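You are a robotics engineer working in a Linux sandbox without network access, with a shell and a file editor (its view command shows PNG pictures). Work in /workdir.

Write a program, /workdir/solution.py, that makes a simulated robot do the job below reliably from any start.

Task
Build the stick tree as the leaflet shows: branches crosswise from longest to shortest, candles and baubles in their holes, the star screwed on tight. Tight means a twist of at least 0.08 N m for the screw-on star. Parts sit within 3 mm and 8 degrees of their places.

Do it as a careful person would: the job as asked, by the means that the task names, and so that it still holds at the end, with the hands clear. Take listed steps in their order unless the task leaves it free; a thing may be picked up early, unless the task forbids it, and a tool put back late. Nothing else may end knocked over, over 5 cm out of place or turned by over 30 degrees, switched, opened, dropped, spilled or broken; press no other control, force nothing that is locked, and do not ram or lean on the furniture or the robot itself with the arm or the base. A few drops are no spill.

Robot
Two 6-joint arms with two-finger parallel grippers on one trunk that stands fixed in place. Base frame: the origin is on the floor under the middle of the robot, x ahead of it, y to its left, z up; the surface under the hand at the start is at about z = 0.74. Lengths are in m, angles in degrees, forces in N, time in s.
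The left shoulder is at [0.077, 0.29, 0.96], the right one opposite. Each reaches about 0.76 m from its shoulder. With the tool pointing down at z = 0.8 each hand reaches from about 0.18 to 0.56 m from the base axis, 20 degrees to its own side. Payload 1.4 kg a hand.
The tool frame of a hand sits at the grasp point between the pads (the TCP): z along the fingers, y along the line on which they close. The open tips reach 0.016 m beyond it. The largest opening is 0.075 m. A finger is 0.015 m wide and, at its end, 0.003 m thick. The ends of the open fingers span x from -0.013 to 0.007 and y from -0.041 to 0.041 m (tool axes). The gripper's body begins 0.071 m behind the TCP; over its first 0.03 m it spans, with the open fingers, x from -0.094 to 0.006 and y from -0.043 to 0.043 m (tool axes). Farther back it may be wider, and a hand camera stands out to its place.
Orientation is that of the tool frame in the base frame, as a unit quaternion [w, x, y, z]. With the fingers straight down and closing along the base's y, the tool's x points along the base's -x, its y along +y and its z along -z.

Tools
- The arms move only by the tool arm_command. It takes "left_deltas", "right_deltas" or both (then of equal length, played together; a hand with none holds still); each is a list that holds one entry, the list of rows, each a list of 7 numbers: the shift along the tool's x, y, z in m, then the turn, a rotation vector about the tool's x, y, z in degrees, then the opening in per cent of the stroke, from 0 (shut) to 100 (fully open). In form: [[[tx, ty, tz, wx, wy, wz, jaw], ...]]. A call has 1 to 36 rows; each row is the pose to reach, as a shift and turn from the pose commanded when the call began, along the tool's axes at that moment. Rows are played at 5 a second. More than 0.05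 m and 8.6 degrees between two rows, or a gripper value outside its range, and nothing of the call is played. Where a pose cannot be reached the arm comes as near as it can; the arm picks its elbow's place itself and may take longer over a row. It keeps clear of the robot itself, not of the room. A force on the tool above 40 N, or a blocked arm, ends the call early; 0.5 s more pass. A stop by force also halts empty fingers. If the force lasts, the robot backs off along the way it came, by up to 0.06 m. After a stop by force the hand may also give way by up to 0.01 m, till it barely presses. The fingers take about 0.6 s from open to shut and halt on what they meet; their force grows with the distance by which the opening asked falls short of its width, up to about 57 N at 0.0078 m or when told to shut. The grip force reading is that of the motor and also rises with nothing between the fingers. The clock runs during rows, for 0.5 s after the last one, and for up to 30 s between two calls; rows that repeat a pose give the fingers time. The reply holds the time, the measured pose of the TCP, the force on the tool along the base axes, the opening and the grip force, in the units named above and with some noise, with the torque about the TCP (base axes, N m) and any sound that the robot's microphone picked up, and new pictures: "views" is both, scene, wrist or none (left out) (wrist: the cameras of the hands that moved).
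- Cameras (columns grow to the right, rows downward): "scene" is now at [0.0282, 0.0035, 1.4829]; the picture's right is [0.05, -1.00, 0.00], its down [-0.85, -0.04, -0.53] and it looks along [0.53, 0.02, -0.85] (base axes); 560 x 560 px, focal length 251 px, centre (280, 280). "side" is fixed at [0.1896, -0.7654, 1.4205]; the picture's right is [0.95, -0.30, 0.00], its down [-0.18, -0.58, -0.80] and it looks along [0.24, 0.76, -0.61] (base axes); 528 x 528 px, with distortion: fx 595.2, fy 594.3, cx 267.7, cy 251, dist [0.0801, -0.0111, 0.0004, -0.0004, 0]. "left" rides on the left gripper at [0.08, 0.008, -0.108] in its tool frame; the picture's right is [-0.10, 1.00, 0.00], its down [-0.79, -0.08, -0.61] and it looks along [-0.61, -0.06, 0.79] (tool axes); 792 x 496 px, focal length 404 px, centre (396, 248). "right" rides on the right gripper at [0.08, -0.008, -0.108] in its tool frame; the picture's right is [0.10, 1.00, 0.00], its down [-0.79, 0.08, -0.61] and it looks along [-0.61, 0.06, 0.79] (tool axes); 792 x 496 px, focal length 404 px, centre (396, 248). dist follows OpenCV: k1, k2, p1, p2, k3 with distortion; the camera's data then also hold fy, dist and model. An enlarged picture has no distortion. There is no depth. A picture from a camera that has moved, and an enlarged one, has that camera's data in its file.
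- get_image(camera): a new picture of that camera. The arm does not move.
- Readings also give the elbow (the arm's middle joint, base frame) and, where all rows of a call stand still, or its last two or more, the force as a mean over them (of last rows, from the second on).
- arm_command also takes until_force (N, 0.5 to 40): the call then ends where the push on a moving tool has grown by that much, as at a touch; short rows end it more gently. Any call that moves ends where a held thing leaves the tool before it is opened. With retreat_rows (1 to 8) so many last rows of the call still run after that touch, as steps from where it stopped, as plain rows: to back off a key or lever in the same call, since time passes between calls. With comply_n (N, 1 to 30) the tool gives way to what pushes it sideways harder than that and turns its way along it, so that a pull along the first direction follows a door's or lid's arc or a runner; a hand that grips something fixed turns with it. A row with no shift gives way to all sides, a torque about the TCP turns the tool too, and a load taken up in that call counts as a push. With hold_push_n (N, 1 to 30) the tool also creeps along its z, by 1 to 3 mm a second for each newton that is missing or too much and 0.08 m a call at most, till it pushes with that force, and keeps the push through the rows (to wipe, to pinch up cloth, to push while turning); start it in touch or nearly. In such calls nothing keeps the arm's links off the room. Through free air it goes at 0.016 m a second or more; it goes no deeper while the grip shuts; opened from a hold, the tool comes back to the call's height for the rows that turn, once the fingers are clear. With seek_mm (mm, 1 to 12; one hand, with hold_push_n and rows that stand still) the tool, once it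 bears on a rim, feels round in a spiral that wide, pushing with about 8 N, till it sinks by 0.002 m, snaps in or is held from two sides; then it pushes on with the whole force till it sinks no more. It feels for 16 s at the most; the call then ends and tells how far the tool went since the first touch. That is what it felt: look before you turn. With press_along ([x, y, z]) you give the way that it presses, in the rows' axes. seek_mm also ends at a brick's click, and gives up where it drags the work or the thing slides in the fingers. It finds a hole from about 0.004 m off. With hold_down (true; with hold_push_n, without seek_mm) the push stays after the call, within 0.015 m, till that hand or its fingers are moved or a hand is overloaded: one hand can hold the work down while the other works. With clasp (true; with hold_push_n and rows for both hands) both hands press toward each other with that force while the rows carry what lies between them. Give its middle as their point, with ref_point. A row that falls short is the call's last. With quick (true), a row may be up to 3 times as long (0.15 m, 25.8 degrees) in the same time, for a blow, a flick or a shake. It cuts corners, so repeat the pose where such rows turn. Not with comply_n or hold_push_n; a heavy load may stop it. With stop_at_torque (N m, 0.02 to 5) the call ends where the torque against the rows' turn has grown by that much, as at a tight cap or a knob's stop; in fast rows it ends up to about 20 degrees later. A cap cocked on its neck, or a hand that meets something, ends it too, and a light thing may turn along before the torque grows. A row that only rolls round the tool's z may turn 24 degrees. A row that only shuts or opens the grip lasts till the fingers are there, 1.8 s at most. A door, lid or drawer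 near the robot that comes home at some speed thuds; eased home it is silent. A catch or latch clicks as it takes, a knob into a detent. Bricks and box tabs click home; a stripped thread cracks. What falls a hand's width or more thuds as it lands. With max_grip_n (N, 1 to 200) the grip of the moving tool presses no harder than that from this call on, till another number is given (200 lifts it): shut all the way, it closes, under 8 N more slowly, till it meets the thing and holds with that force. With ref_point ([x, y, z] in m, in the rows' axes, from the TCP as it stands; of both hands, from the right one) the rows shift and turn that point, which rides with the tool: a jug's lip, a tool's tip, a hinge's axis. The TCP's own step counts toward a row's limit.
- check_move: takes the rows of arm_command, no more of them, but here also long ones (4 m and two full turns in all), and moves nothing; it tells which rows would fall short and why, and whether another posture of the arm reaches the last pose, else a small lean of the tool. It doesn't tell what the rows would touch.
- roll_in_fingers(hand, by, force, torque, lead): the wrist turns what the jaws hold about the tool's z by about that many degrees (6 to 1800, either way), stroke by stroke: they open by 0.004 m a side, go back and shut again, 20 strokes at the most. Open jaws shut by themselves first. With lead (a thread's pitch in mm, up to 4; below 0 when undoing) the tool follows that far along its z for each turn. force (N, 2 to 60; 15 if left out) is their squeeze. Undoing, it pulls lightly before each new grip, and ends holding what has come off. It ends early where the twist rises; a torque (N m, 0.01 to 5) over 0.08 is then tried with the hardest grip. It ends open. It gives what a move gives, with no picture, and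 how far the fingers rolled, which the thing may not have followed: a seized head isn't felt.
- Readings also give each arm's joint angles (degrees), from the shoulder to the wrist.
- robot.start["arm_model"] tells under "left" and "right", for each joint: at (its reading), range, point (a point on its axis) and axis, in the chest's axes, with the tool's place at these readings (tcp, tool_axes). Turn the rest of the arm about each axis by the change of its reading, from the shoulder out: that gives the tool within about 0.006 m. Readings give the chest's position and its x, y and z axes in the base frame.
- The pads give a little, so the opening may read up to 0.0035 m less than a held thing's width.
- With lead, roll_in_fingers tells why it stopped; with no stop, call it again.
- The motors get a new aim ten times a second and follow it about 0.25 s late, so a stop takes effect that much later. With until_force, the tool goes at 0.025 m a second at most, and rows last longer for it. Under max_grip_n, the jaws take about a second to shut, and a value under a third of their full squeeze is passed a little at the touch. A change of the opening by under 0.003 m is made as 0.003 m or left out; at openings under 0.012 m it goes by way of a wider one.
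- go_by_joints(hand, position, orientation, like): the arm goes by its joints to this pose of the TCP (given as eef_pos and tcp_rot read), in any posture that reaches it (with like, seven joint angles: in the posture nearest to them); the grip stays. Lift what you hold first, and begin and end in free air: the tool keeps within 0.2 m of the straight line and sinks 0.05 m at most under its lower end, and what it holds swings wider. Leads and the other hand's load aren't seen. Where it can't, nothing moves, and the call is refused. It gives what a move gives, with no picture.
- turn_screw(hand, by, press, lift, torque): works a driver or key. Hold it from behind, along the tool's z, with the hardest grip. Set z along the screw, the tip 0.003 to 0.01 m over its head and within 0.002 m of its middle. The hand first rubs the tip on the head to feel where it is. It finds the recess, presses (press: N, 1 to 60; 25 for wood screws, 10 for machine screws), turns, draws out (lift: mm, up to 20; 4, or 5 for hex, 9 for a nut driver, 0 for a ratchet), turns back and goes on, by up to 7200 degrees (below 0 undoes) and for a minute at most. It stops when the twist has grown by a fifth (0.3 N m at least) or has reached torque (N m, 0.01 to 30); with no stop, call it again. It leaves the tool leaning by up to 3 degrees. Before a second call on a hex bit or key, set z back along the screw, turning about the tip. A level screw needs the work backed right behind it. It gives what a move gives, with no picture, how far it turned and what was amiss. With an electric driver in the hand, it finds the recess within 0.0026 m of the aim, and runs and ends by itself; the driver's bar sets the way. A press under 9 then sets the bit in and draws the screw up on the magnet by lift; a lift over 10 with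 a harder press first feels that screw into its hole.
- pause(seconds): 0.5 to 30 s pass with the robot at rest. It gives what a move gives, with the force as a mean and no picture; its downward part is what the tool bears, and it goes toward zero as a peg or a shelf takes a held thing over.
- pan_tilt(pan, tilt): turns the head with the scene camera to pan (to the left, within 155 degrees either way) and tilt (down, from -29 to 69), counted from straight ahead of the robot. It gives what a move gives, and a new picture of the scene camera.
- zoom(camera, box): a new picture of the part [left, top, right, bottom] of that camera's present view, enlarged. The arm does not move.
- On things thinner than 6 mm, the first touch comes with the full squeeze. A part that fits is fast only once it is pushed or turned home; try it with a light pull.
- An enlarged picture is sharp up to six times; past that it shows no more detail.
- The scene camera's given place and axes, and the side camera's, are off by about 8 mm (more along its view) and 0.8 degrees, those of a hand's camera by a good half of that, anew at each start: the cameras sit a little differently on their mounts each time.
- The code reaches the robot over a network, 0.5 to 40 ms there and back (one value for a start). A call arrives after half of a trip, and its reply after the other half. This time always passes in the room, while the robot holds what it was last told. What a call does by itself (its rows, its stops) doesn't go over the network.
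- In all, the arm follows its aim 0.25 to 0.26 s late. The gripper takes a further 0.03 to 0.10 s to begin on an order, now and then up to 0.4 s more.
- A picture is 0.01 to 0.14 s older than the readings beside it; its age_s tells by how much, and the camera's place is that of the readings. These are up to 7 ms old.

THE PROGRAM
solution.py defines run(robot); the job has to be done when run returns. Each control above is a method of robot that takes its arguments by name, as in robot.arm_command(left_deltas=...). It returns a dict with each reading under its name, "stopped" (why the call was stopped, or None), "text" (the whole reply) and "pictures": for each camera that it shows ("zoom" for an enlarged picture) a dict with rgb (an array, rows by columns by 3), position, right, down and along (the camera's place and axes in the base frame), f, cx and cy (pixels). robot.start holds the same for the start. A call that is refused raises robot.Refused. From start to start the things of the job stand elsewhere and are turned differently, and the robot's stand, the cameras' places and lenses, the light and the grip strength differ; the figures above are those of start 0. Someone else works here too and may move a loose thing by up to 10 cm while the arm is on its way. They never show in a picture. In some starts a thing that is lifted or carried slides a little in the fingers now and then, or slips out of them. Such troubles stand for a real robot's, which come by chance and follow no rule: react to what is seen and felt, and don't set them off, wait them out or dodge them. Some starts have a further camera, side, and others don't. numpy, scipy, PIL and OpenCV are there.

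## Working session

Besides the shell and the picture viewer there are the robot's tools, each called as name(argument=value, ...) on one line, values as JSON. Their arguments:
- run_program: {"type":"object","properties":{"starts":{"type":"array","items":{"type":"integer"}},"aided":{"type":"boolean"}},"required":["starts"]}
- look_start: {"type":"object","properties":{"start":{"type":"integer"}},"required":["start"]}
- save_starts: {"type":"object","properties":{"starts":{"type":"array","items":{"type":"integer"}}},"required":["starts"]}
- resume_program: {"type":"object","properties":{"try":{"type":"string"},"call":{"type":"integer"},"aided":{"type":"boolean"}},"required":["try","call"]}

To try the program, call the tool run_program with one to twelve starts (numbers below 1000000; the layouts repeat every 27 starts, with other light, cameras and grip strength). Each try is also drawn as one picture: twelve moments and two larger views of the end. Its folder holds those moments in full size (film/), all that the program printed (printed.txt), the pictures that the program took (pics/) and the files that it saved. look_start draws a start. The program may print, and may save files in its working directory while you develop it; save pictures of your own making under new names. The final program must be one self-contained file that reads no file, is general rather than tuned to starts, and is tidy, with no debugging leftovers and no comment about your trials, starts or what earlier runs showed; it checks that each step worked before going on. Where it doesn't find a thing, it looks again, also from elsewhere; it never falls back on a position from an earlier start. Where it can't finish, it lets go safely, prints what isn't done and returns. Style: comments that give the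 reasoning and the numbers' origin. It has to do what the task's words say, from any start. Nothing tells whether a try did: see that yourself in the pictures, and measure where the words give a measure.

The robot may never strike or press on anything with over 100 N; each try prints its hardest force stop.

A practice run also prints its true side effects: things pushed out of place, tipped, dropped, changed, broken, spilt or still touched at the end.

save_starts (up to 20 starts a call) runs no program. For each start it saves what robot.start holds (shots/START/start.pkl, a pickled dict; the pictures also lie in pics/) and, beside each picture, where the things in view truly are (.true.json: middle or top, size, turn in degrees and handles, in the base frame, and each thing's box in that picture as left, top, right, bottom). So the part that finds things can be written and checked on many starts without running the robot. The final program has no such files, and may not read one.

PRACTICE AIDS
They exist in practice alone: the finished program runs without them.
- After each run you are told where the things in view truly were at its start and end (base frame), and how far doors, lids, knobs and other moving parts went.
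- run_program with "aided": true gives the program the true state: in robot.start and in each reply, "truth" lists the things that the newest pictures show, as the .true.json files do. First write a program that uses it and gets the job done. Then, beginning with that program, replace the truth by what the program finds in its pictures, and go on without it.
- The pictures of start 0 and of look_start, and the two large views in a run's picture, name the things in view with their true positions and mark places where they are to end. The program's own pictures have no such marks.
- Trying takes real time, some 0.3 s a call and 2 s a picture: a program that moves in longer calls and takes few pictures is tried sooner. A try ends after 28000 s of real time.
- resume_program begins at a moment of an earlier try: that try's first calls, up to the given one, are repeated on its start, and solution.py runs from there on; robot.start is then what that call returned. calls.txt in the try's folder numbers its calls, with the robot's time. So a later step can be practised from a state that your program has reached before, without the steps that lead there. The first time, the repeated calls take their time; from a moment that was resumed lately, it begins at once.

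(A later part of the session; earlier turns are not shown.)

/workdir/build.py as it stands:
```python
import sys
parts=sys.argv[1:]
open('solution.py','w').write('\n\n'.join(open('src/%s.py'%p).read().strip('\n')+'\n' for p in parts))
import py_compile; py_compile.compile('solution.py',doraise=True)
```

```bash
cd /workdir && cat b.sh && ls src && wc -l src/*.py && cat src/xa.py && cat src/devlog.py
```

```text
python build.py head kin shapes fit parts body survey eye arm rig plan scout handle job devlog "$@"
arm.py
body.py
devlog.py
eye.py
fit.py
handle.py
head.py
job.py
kin.py
parts.py
plan.py
rig.py
scout.py
shapes.py
survey.py
x1.py
x2.py
x3.py
x4.py
x5.py
x6.py
x7.py
x8.py
x9.py
x_base.py
xa.py
xb.py
xc.py
   239 src/arm.py
   170 src/body.py
    59 src/devlog.py
    26 src/eye.py
   262 src/fit.py
   286 src/handle.py
    14 src/head.py
   384 src/job.py
   167 src/kin.py
   159 src/parts.py
   189 src/plan.py
   293 src/rig.py
   160 src/scout.py
   176 src/shapes.py
   325 src/survey.py
    22 src/x1.py
    38 src/x2.py
    65 src/x3.py
    13 src/x4.py
    25 src/x5.py
     9 src/x6.py
    38 src/x7.py
    29 src/x8.py
    48 src/x9.py
    27 src/x_base.py
    16 src/xa.py
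    23 src/xb.py
    18 src/xc.py
  3280 total
def run(robot):
    robot = DEV.log = _Log(robot)
    job = Job(robot)
    try:
        try:
            job.wake()
            DEV.save(job, 'awake')
            job.build()
            print('DONE')
        except (Trouble, robot.Refused) as trouble:
            print('FAILED', trouble, len(job.bench.built))
        job.leave()
    except Exception:
        import traceback
        DEV.say(traceback.format_exc()); print('CRASH', traceback.format_exc()[-90:], len(job.bench.built))
    DEV.save(job, 'end')
import pickle as _pk, time as _tm
class _Log:
    """Development only: keeps every call and reply."""
    def __init__(s, robot):
        s._r = robot; s.start = robot.start; s.Refused = robot.Refused; s.n = 0; s.t0 = _tm.time(); s.most = 150 * 60
        s.part = 0; s.f = open('log00.pkl', 'wb'); s._w('start', {}, robot.start)
    def _w(s, name, kw, r, wall=0):
        r = dict(r); P = {}
        for c, p in (r.get('pictures') or {}).items():
            p = dict(p); p['jpg'] = cv2.imencode('.jpg', p.pop('rgb'), [cv2.IMWRITE_JPEG_QUALITY, 95, cv2.IMWRITE_JPEG_SAMPLING_FACTOR, cv2.IMWRITE_JPEG_SAMPLING_FACTOR_444])[1].tobytes(); P[c] = p
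        r['pictures'] = P; r['wall'] = wall; r['cpu'] = _tm.process_time()
        _pk.dump((s.n, name, kw, r), s.f); s.f.flush()
        if s.f.tell() > 30e6: s.f.close(); s.part += 1; s.f = open('log%02d.pkl' % s.part, 'wb')
    def note(s, tag, **kw):
        _pk.dump((s.n, 'note', dict(kw, tag=tag), {}), s.f); s.f.flush()
    def __getattr__(s, name):
        fn = getattr(s._r, name)
        def call(**kw):
            if _tm.time() - s.t0 > s.most: raise TimeoutError('dev limit')
            t = _tm.time(); r = fn(**kw); s.n += 1; s._w(name, kw, r, _tm.time() - t); return r
        return call
np.set_printoptions(precision=4, suppress=True, linewidth=170)
class _Dev:
    log = None; k = 0; out = None
    def say(s, *a):
        if s.out is None: s.out = open('dev.txt', 'w')
        print('[%d]' % (s.log.n if s.log else 0), *a, file=s.out, flush=True)
    def look(s, rig, views, traces):
        rec = []
        for v in views:
            pts = []
            for t in traces:
                if t.view is v and t.n:
                    uv = v.project(apply(t.thing.T, t.local))[0]; pts.append(np.column_stack([uv, (t.trust > 0.2) & (abs(t.misfit()[0]) < 1.5)]).astype(np.float32))
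            rec.append((v.camera.name, np.vstack(pts) if pts else np.zeros((0, 3)), v.camera.T.copy()))
        things = {id(t.thing): t.thing for t in traces if t.n}
        if s.log: s.log.note('look', views=rec, things=[(t.name, t.T.copy(), t.seen, t.score) for t in things.values()])
    def save(s, job, tag):
        def th(t): return None if t is None else (t.name, t.T, t.doubt, {k: v for k, v in t.__dict__.items() if k not in ('shape', 'carrier')})
        A = {h: {k: (th(v) if k == 'held' else v) for k, v in a.__dict__.items()} for h, a in job.arms.items()}
        st = dict(arms=A, frame=job.bench.frame, card=job.bench.room[2].T, foot=th(job.bench.foot), loose=[th(t) for t in job.bench.loose], built=[th(t) for t in job.bench.built], head=th(job.head), lens=job.head_lens, extra=dict(tight=job.tight), seats=[None if x.thing is None else job.bench.built.index(x.thing) for x in job.seats])
        _pk.dump(st, open('state_%s_%d.pkl' % (tag, s.log.n + s.base), 'wb')); s.say('saved', tag, s.log.n + s.base)
    base = 0
    def load(s, cls, robot, path):
        st = _pk.load(open(path, 'rb')); job = cls.__new__(cls); job.robot = robot; job.rng = np.random.default_rng(2); s.base = int(path.split('_')[-1][:-4])
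        def th(x):
            if x is None: return None
            t = Thing(SHAPES.get(x[0]), x[1]); t.__dict__.update(x[3]); t.votes = t.votes if isinstance(t.votes, dict) else {}; return t
        job.arms = {}
        for h, d in st['arms'].items():
            a = Arm.__new__(Arm); a.__dict__.update(d); a.held = th(d['held']); job.arms[h] = a
            if len(a.model) == 30:
                m = MODEL_MEAN * 0; m[:18] = a.model[:18]; m[FRAME] = a.model[18:24]; m[MOUNT] = a.model[24:]; a.model = m; a.doubt = MODEL_DOUBT * 0.003; a.adopt()
        job.bench = Bench(st['frame']); job.bench.room.append(leaflet_card(st.get('card', st['frame'] @ pose(None, (0.2, 0.2, -0.009))))); job.bench.foot = th(st['foot']); job.bench.loose = [th(t) for t in st['loose']]; job.bench.built = [th(t) for t in st['built']]
        job.bench.room[1].T = blend(*(a.base for a in job.arms.values()), 0.5)
        job.head = th(st['head']); job.head_lens = st['lens']; job.seats = leaflet(); job.safe = {}; job.tight = st["extra"].get("tight", False)
        for x, i in zip(job.seats, st.get('seats', range(len(job.bench.built)))): x.thing = None if i is None else job.bench.built[i]
        return job
DEV = _Dev()
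```

```bash
cd /workdir && export OMP_NUM_THREADS=1 && sh b.sh xa && cat > undef.py <<'EOF'
import ast, sys, builtins, symtable
src = open(sys.argv[1] if len(sys.argv) > 1 else 'solution.py').read()
top = symtable.symtable(src, 's', 'exec')
defined = {s.get_name() for s in top.get_symbols() if s.is_assigned() or s.is_imported() or s.is_namespace()} | set(dir(builtins))
used = set()
def walk(t):
    for s in t.get_symbols():
        if s.is_global() and s.is_referenced():
            used.add(s.get_name())
            if s.get_name() not in defined: print('undefined', s.get_name(), 'in', t.get_name())
        if t.get_type() == 'function' and s.is_local() and s.is_assigned() and not s.is_referenced() and not s.is_parameter() and s.get_name() != '_':
            free = any(s.get_name() in [x.get_name() for x in c.get_symbols() if x.is_free()] for c in t.get_children())
            if not free: print('unused local', s.get_name(), 'in', t.get_name())
    for c in t.get_children(): walk(c)
walk(top)
used |= {s.get_name() for s in top.get_symbols() if s.is_referenced()}
print('unused globals', sorted(n for n in defined - set(dir(builtins)) - used))
tree = ast.parse(src)
attrs = {n.attr for n in ast.walk(tree) if isinstance(n, ast.Attribute) and isinstance(n.ctx, ast.Load)}
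meth = {(c.name, f.name) for c in ast.walk(tree) if isinstance(c, ast.ClassDef) for f in c.body if isinstance(f, ast.FunctionDef)}
print('unused methods', sorted(m for m in meth if m[1] not in attrs and not m[1].startswith('__')))
EOF
python undef.py; wc solution.py
```

```text
unused local rate in fit
unused local points in fit
unused local most in undecided
unused local yaw in branch_guesses
unused local lengths in branch_guesses
unused local rolls in branch_guesses
unused local p in guesses
unused local fingers in fit_mount
unused local guess in promise
unused local view in find_camera
unused local things in solids
unused local carried in watch
unused local attempt in stick_in
unused local best in plan_shift
unused local names in outlook
unused local goal in plan_move
unused local move in plan_move
unused local attempt in thread_on
unused local tool in fill
unused globals ['branch_shape', 'optimize', 'palm_beads', 'run']
unused methods []
  2954  20396 160904 solution.py
```

```bash
cd /workdir && cat src/job.py
```

```text
# ---------------------------------------------------------------- the job

SWING = 90  # the hand turns the star this far at a time; its tips and its faces take turns between the pads


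class Seat:
    """A part's place in the tree: `local` in the frame of the part that carries it, reached from `depth` above."""

    def __init__(self, name, local, depth, on=None):
        self.name, self.local, self.depth, self.on, self.thing = name, local, depth, on, None

    def upright(self, foot):
        """Its pose in a tree with no play in its holes."""
        return (self.on.upright(foot) if self.on else foot.T) @ self.local

    def pose(self, foot):
        """Its pose on the part that carries it. Pictures hardly tell how the rod leans once the branches hide it."""
        return self.on.thing.T @ self.local if self.on and self.on.on and self.on.thing else self.upright(foot)


def leaflet():
    """The seats in the leaflet's order. Of the ornaments those at the back come first, while there is most room."""
    rod = Seat("rod", pose(None, (0, 0, SOCKET_TOP - SOCKET_DEPTH)), SOCKET_DEPTH)
    branches = []
    for level in range(len(BRANCH_LENGTHS)):
        under = SOCKET_DEPTH + level * BRANCH_HEIGHT
        branches.append(Seat(f"branch {level + 1}", pose(rot_z(0 if level % 2 else 90), (0, 0, under + BRANCH_HEIGHT / 2)),
                             ROD_LENGTH - under, rod))
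    ornaments = [Seat(ORNAMENT_ON[level], pose(None, (end * (BRANCH_LENGTHS[level] / 2 - HOLE_FROM_END), 0,
                                                      BRANCH_HEIGHT / 2 - STEM_LENGTH)), STEM_LENGTH, branches[level])
                 for level in (1, 0, 5, 4) for end in (1, -1)]
    star = Seat("star", pose(None, (0, 0, BRANCH_HEIGHT / 2 + STAR_SEAT)), branches[-1].depth - BRANCH_HEIGHT - STAR_SEAT, branches[-1])
    return [rod, *branches, *ornaments, star]


def facing(T, like):
    """The turn of T by a multiple of 90 degrees about its z that comes nearest to the pose `like`."""
    return pose(rot_z(90 * round(heading(T[:3, :3].T @ like[:3, 0]) / 90)))


def eased(start, end):
    """Angles from start to end, 6 degrees apart on the average, that set off and stop gently."""
    n = 1 + int(abs(end - start) / 6) + 2 * (abs(end - start) > 15)
    return start + (end - start) * (1 - np.cos(np.linspace(0, np.pi, n + 1)[1:])) / 2


class Job(Handler):

    def __init__(self, robot):
        super().__init__(robot)
        self.seats, self.tight = leaflet(), False
        self.safe = {}  # the poses at which parts were found to stay within reach

    def empty_seats(self, name=None):
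        return [seat for seat in self.seats if seat.thing is None and name in (None, seat.name)]

    def touched(self):
        """What pictures tell of the half hidden parts is kept within the play of their holes. The socket keeps
        the rod square, and ornaments go with their branches."""
        super().touched()
        for seat in self.seats[:-1]:
            if seat.thing and seat.name in ORNAMENTS:
                seat.thing.T = seat.pose(self.bench.foot)
            elif seat.thing:
                T = seat.upright(self.bench.foot)
                aside = 0.001 + 0.02 * max(0, T[2, 3] - BOARD_TOP - SOCKET_TOP)
                most = np.array([aside, aside, 0.0005, *np.radians((1.5, 1.5, 10 if seat.on else 0))])
                seat.thing.T = displaced(T, np.clip(difference(seat.thing.T, T), -most, most))

    def spot_of(self, seat, solids):
        T = seat.pose(self.bench.foot)
        if seat.name in ORNAMENTS:
            return hole_spot(seat.name, T, solids)
        if seat.name == "star":
            return Spot(seat.name, [shifted(T, (seat.depth - SLEEVE_SLIDE - 0.001) * UP)], 0.016, solids, True, SWING)
        return Spot(seat.name, [T], seat.depth + 0.012, solids, True)

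    # ---- getting hold of the next part

    def outlook(self, thing):
        """The loose parts that will be gone when a part's turn comes, and the parts of the tree that will have come."""
        empty = self.empty_seats()
        before = empty[:[seat.name for seat in empty].index(thing.name)]
        names = [seat.name for seat in before] + [thing.name]
        return ([t for t in self.bench.loose if t.name in names],
                [part(seat.name, seat.upright(self.bench.foot)) for seat in before])

    def make_room(self):
        """Move the parts away that the growing tree would put out of reach, while they can still be taken."""
        arms = self.arms.values()
        for thing in list(self.bench.loose):
            if thing in self.safe and gap(thing.T, self.safe[thing])[0] < 0.006 or thing not in self.bench.loose:
                continue
            gone, come = self.outlook(thing)
            later = best_move(arms, self.where_it_lies(thing, gone, come))
            if come and (later is None or later[0] > 4.5 and best_move(arms, self.where_it_lies(thing), limit=later[0] - 2)):
                goals = [self.spot_of(seat, self.solids(gone, come)) for seat in self.empty_seats(thing.name)[-2:]]
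                plan = self.plan_shift(thing, goals, gone, come)
                DEV.say('endangered', thing.name, thing.p.round(3), bool(plan))
                if plan:
                    self.shift(*plan)
                elif len(self.bench.built) < 5:  # the parts that leave the table first may open a way
                    continue
            self.safe[thing] = thing.T

    def plan_move(self, things, seats):
        """The thing that is easiest to bring to the first seat that any of them can be brought to: that thing,
        a Reach at it and the seat; or None."""
        spots = [self.where_it_lies(thing) for thing in things]
        for seat in seats if things else ():
            goal = self.spot_of(seat, self.solids([t for t in things if t in self.bench.loose]))
            moves = [(move, t) for t, spot in zip(things, spots) if (move := best_move(self.arms.values(), goal, spot))]
            if moves:
                (cost, place, take), thing = min(moves, key=lambda m: m[0][0])
                DEV.say('fetch', seat.name, self.seats.index(seat), take.arm.hand, 'cost %.1f' % cost, 'play', take.play, place.play, 'hold', (take.hold.T[:3, 3] * 1000).round(), take.hold.T[:3, 2].round(2))
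                return thing, take, seat

    def fetch(self, seats):
        """Pick up a part in a hold that serves at one of the seats, and return the arm and that seat.

        Ornaments that lie go first, as few seats suit them. The hole at the back may call for a level hand,
        which can take an ornament only out of another hole of the tree. Else the part is laid down afresh."""
        name = seats[0].name
        for _ in range(6):
            loose = [t for t in self.bench.loose if t.name == name]
            lying = [t for t in loose if lies(t)]
            lenders = {seat.thing: seat for seat in self.seats[self.seats.index(seats[0]):] if seat.name == name and seat.thing}
            goals = [self.spot_of(seat, self.solids(loose)) for seat in seats]
            move = self.plan_move(lying, seats)
            shift = None if move else first(self.plan_shift(t, goals) for t in lying)
            if not shift:
                move = move or self.plan_move(loose, seats[:1]) or self.plan_move(list(lenders), seats[:1]) or self.plan_move(loose, seats[1:])
            if move:
                thing, take, seat = move
                if thing in lenders:
                    self.vacate(lenders[thing])
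                    self.bench.loose.append(thing)
                self.pick(thing, take)
                return take.arm, seat
            self.shift(*(shift or first(self.plan_shift(t, goals, anyhow=anyhow) for anyhow in (False, True) for t in loose)
                         or self.plan_clearing(loose)))
        raise Trouble(f"the {name} stays out of reach")

    def plan_clearing(self, things):
        """A part that is in the way of taking one of the things, and how to shift it."""
        for thing, other in itertools.product(things, self.bench.loose):
            near = other is not thing and Solids([other]).gap(moved_beads(thing.T, thing.shape.beads)) < 0.1
            if near and best_move(self.arms.values(), self.where_it_lies(thing, [other])):
                if shift := self.plan_shift(other, [], anyhow=True):
                    return shift
        raise Trouble(f"there is no way to take the {things[0].name}")

    # ---- setting it into the tree

    def thread_on(self, arm, seat):
        """Lower the rod into its socket, or a branch over the rod. Returns the Reach and the eyes."""
        foot, rod = self.bench.foot, self.seats[0]
        mouth = seat.upright(foot)[:3, 3] + (seat.depth - (BRANCH_HEIGHT / 2 if seat.on else 0)) * UP
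        reach, eyes = self.carry(arm, self.spot_of(seat, self.solids()), mouth + np.outer((-0.02 if seat.on else 0.002, 0.01, 0.035), UP))
        turn = facing(seat.upright(foot), reach.T)
        entered = seat.depth - (ROD_LENGTH - ROD_SHAFT)

        def over(height):
            """A branch meets the rod where that leans to, and draws it upright on the way down."""
            lean = apply(rod.thing.T, ROD_NECK * UP) - apply(rod.upright(foot), ROD_NECK * UP) if seat.on else 0
            share = np.clip(1 - (entered - height) / min(entered, 0.036), 0, 1)
            return shifted(seat.upright(foot), share * lean * np.array([1, 1, 0]) + height * UP) @ turn

        steps = [seat.depth - 0.007, seat.depth - 0.019]
        steps += list(np.linspace(steps[-1], -0.002, 2 + int(steps[-1] / 0.045))[1:])
        for attempt in range(4):
            self.line_up(reach, lambda: over(seat.depth + 0.006), (0.0012, 0.0012, 0.003, 1.7), eyes, rod.thing or foot)
            for height in steps:
                goal = over(height) @ inv(arm.grip)
                self.line(arm, goal, 0.005 if height > entered - 0.01 else 0.008, free=False)
                DEV.say('lowered to %.3f' % height, (difference(arm.tool(), goal) * 1000).round(1))
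                if arm.tool()[2, 3] - goal[2, 3] > 0.0045 - min(height, 0):
                    break
            else:
                return reach, eyes
            DEV.say('JAM')
            self.line(arm, over(seat.depth + 0.012) @ inv(arm.grip), 0.008, free=False)
            self.touched()
        raise Trouble(f"the {seat.name} jams")

    def fill(self, arm, seat):
        """Bring what a hand holds into a seat, and see that it sits there."""
        thing = arm.held
        if seat.name in ORNAMENTS or seat.name == "star":
            reach, eyes = self.stick_in(arm, self.spot_of(seat, self.solids()), seat.on.thing, seat.local, seat.depth)
        else:
            reach, eyes = self.thread_on(arm, seat)
        T = seat.pose(self.bench.foot)
        if seat.name == "star":  # a quarter turn starts the thread before the fingers leave it
            tool = arm.tool()
            self.glide(arm, [arm.solve(turned(tool, np.radians(a) * UP, T[:3, 3])) for a in eased(0, -SWING)], free=False)
            T = arm.tool() @ arm.grip
        self.take_in(seat, thing, T)
        self.let_go(reach)
        self.look(*eyes)
        DEV.say('left', seat.name, '%.2f %d' % (thing.score, thing.seen), (difference(thing.T, seat.pose(self.bench.foot)) * 1000).round(1), 'foot', (difference(self.bench.foot.T, self.bench.frame) * 1000).round(1))
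        if not (self.sits(seat) or self.confirm(seat)):
            self.vacate(seat)
            raise Trouble(f"the {seat.name} does not sit in its place")

    def take_in(self, seat, thing, T):
        seat.thing, thing.T = thing, T
        self.bench.built.append(thing)
        self.touched()

    def vacate(self, seat):
        self.bench.built.remove(seat.thing)
        seat.thing = None

    def sits(self, seat):
        """Whether the last look showed a seat's part in its place. The star may still be high on its thread."""
        off = inv(seat.pose(self.bench.foot)) @ seat.thing.T
        high = seat.depth - 0.002 if seat.name == "star" and not self.tight else 0.002
        aside = 0.0025 + (0 if seat.name in ORNAMENTS else 0.02 * (seat.thing.p[2] - BOARD_TOP))  # the rod leans in its socket
        return seat.thing.seen >= 12 and seat.thing.score > 0.6 and np.linalg.norm(off[:2, 3]) < aside and off[2, 3] < high and off[2, 2] > 0.99

    def confirm(self, seat):
        """Whether a seat's part shows in its place from one of three sides."""
        for arm in self.sides_of(seat.thing):
            self.touched()
            self.look([arm])
            DEV.say('confirm', seat.name, '%.2f %d' % (seat.thing.score, seat.thing.seen), (difference(seat.thing.T, seat.pose(self.bench.foot)) * 1000).round(1))
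            if self.sits(seat):
                return True
        return False

    def screw_down(self):
        """Turn the star in strokes till it is tight.

        The last turns go in small steps, and end when the torque has grown by 0.18 N m over that of the free
        strokes. That is twice what is asked; much more would twist the branches out of true. The hand bears down
        with 6 N, so that the loose foot holds up to about 0.28 N m. If the foot is seen to turn, that ends them too."""
        seat, foot = self.seats[-1], self.bench.foot
        star = seat.thing

        def tool(azimuth, lower=0.0):
            """The pads lie at the level pair of tips, and go round the foot's axis, so that they don't drag the tree."""
            R = tool_axes(azimuth, 60)
            return pose(R, (*foot.p[:2], star.p[2] + STAR_TIPS - lower) - R @ (-0.004, 0, 0.006))

        def sweep(arm):
            return [tool(heading(foot.p - arm.shoulder) + a) for a in range(-45, 56, 20)]

        def turn(start, end, push):
            reply = self.glide(arm, [arm.solve(tool(a, 0.001)) for a in eased(start, end)], False, push)
            star.T = pose(rot_z(end - start) @ star.T[:3, :3], star.p)
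            torques.append(reply[arm.hand + "_wrist_torque"][2])
            return end

        def foot_heading():
            watcher = self.other(arm)
            view = View(self.hand_picture(watcher), watcher.camera()) if watcher in hands else self.head_view(corners)
            star_pose = star.T
            if self.bench.find_tree(view.fixed(), self.covers(), 0) < 0.5:
                raise Trouble("the foot is not to be seen")
            star.T = star_pose
            return heading(foot.T[:, 0])

        corners = apply(foot.T, [(0.06 * x, 0.06 * y, 0.022) for x in (-1, 1) for y in (-1, 1)])
        arm = max(self.arms.values(), key=lambda arm: min(arm.room(arm.solve(T)) for T in sweep(arm)) + 5 * (gap(arm.tool(), star.T)[0] < 0.12))
        end, now = heading(foot.p - arm.shoulder) - 45, None
        self.park(self.other(arm))
        heights, torques = [], [0.0]
        while not self.tight:
            start = end + 55 + wrap(heading(star.T[:, 0]) - end - 55, SWING)
            if now is None:
                self.travel(arm, arm.solve(stand_off(tool(start))), FULL_OPENING)
                hands, _ = self.watch(arm, sweep(arm), corners)
                self.line(arm, tool(start), 0.008)
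            else:
                self.glide(arm, [arm.solve(tool(a)) for a in eased(now, start)])
            self.touched()
            star.doubt = ((0.002,) * 3, (2, 2, 6))
            self.look(hands, None if len(hands) > 1 else foot.p)
            heights.append((inv(seat.pose(foot)) @ star.T)[2, 3])
            DEV.say('stroke', len(heights), 'height %.2f' % (heights[-1] * 1000), 'score %.2f foot %.2f %d' % (star.score, foot.score, foot.seen), (difference(foot.T, self.bench.frame)[:2] * 1000).round(1), 'yaw %.1f' % heading(foot.T[:, 0]), 'top', ((seat.on.thing.p - foot.p)[:2] * 1000).round(1), 'tq', torques[-1:])
            # With a pitch of 1 mm, eight strokes bring it 2 mm down.
            if min(star.score, foot.score) < 0.5 or len(heights) > 8 and heights[-9] - heights[-1] < 0.0005:
                raise Trouble("the star does not follow its thread")
            if heights[-1] > 0.0006:  # a stroke is 0.25 mm, a height good to 0.15
                self.set_jaw(arm, 0, 0, 0, max_grip_n=8)
                now = turn(start, end, 0.5)
            else:
                self.set_jaw(arm, 0, 0, 0, max_grip_n=20)
                now, before = start, foot_heading()
                while now > end and not self.tight:
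                    now = turn(now, max(end, now - (2 if max(torques[-2:]) > np.median(torques) + 0.06 else 8)), 6)
                    self.tight = wrap(before - foot_heading()) > 1.5 or torques[-1] > np.median(torques) + 0.18
                    DEV.say('   step', '%.0f' % (now - end), 'tq', torques[-1], 'yaw %.1f' % heading(foot.T[:, 0]), 'op', arm.opening)
                self.glide(arm, [arm.q], False)
            self.set_jaw(arm, *3 * [FULL_OPENING], max_grip_n=200)
        self.line(arm, stand_off(arm.tool()), 0.008)

    # ---- the whole

    def account_for(self, name):
        """Look for parts of a name that are not known to be anywhere. One may have dropped into its seat."""
        for look_further in (self.survey, *[partial(self.try_seat, seat) for seat in self.empty_seats(name)], partial(self.search, name)):
            if name in self.bench.missing(self.wanted()):
                look_further()

    def try_seat(self, seat):
        DEV.say('try seat', self.seats.index(seat))
        T = self.spot_of(seat, self.solids()).poses[0][0] if seat.name == "star" else seat.pose(self.bench.foot)
        self.take_in(seat, part(seat.name, T), T)
        if not self.confirm(seat):
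            self.vacate(seat)

    def inspect(self):
        """See that every part of the finished tree shows in its place. The rod is hidden by then."""
        unseen = self.seats[:0:-1]
        while unseen:
            seat = unseen[0]
            if not self.confirm(seat):
                if seat.name in ORNAMENTS:
                    self.vacate(seat)
                raise Trouble(f"the {seat.name} does not show in its place")
            unseen = [seat for seat in unseen if not self.sits(seat)]

    def go_on_with(self, arm, seats):
        """Try one of the seats again with a part that is still in the fingers, or else lay it aside."""
        with suppress(Trouble):
            self.measure_held(arm)
        if arm.held:
            seat = first(seat for seat in seats if seat.name == arm.held.name and
                         self.spot_of(seat, self.solids()).cheapest(arm, self.present_hold(arm), MEASURED))
            self.fill(arm, seat) if seat else self.lay_aside(arm)

    def next_step(self, troubles):
        """Do what is due, the more thoroughly the more `troubles` it has had. Returns whether the tree is finished."""
        empty, holder = self.empty_seats(), first(arm for arm in self.arms.values() if arm.held)
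        if holder:
            self.go_on_with(holder, self.empty_seats(empty[0].name) if troubles % 3 else [])
        elif empty:
            name = empty[0].name
            self.account_for(name)
            for thing in list(self.bench.loose):
                if undecided(thing) and thing not in self.safe or thing.name == name and troubles > 2:
                    self.examine(thing)
            if not any(t.name == name for t in self.bench.loose) and self.empty_seats(name):
                raise Trouble(f"the {name} is not to be seen")
            self.make_room()
            if self.empty_seats(name):
                self.fill(*self.fetch(self.empty_seats(name)))
        elif not self.tight:
            self.screw_down()
        else:
            self.inspect()
            return True
        return False

    def build(self):
        """Go through the steps. After a trouble the hands draw back and the table is looked over again."""
        troubles, upset = Counter(), False
        for _ in range(3 * len(self.seats)):
            stage = len(self.bench.built)
            try:
                if upset:
                    self.draw_back()
                    self.survey()
                if self.next_step(troubles[stage]):
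                    return
                DEV.save(self, 'n%d' % len(self.bench.built))
                upset = False
            except (Trouble, self.robot.Refused) as trouble:
                DEV.say('TROUBLE', trouble)
                troubles[stage], upset = troubles[stage] + 1, True
                if troubles[stage] == 9:
                    raise
        raise Trouble("too much went wrong")

    def leave(self):
        """Let go of everything, and take the hands clear."""
        self.draw_back()
        for _, arm in itertools.product(range(3), self.arms.values()):
            with suppress(Trouble, self.robot.Refused):
                if arm.held:
                    self.lay_aside(arm)
                self.park(arm)
```

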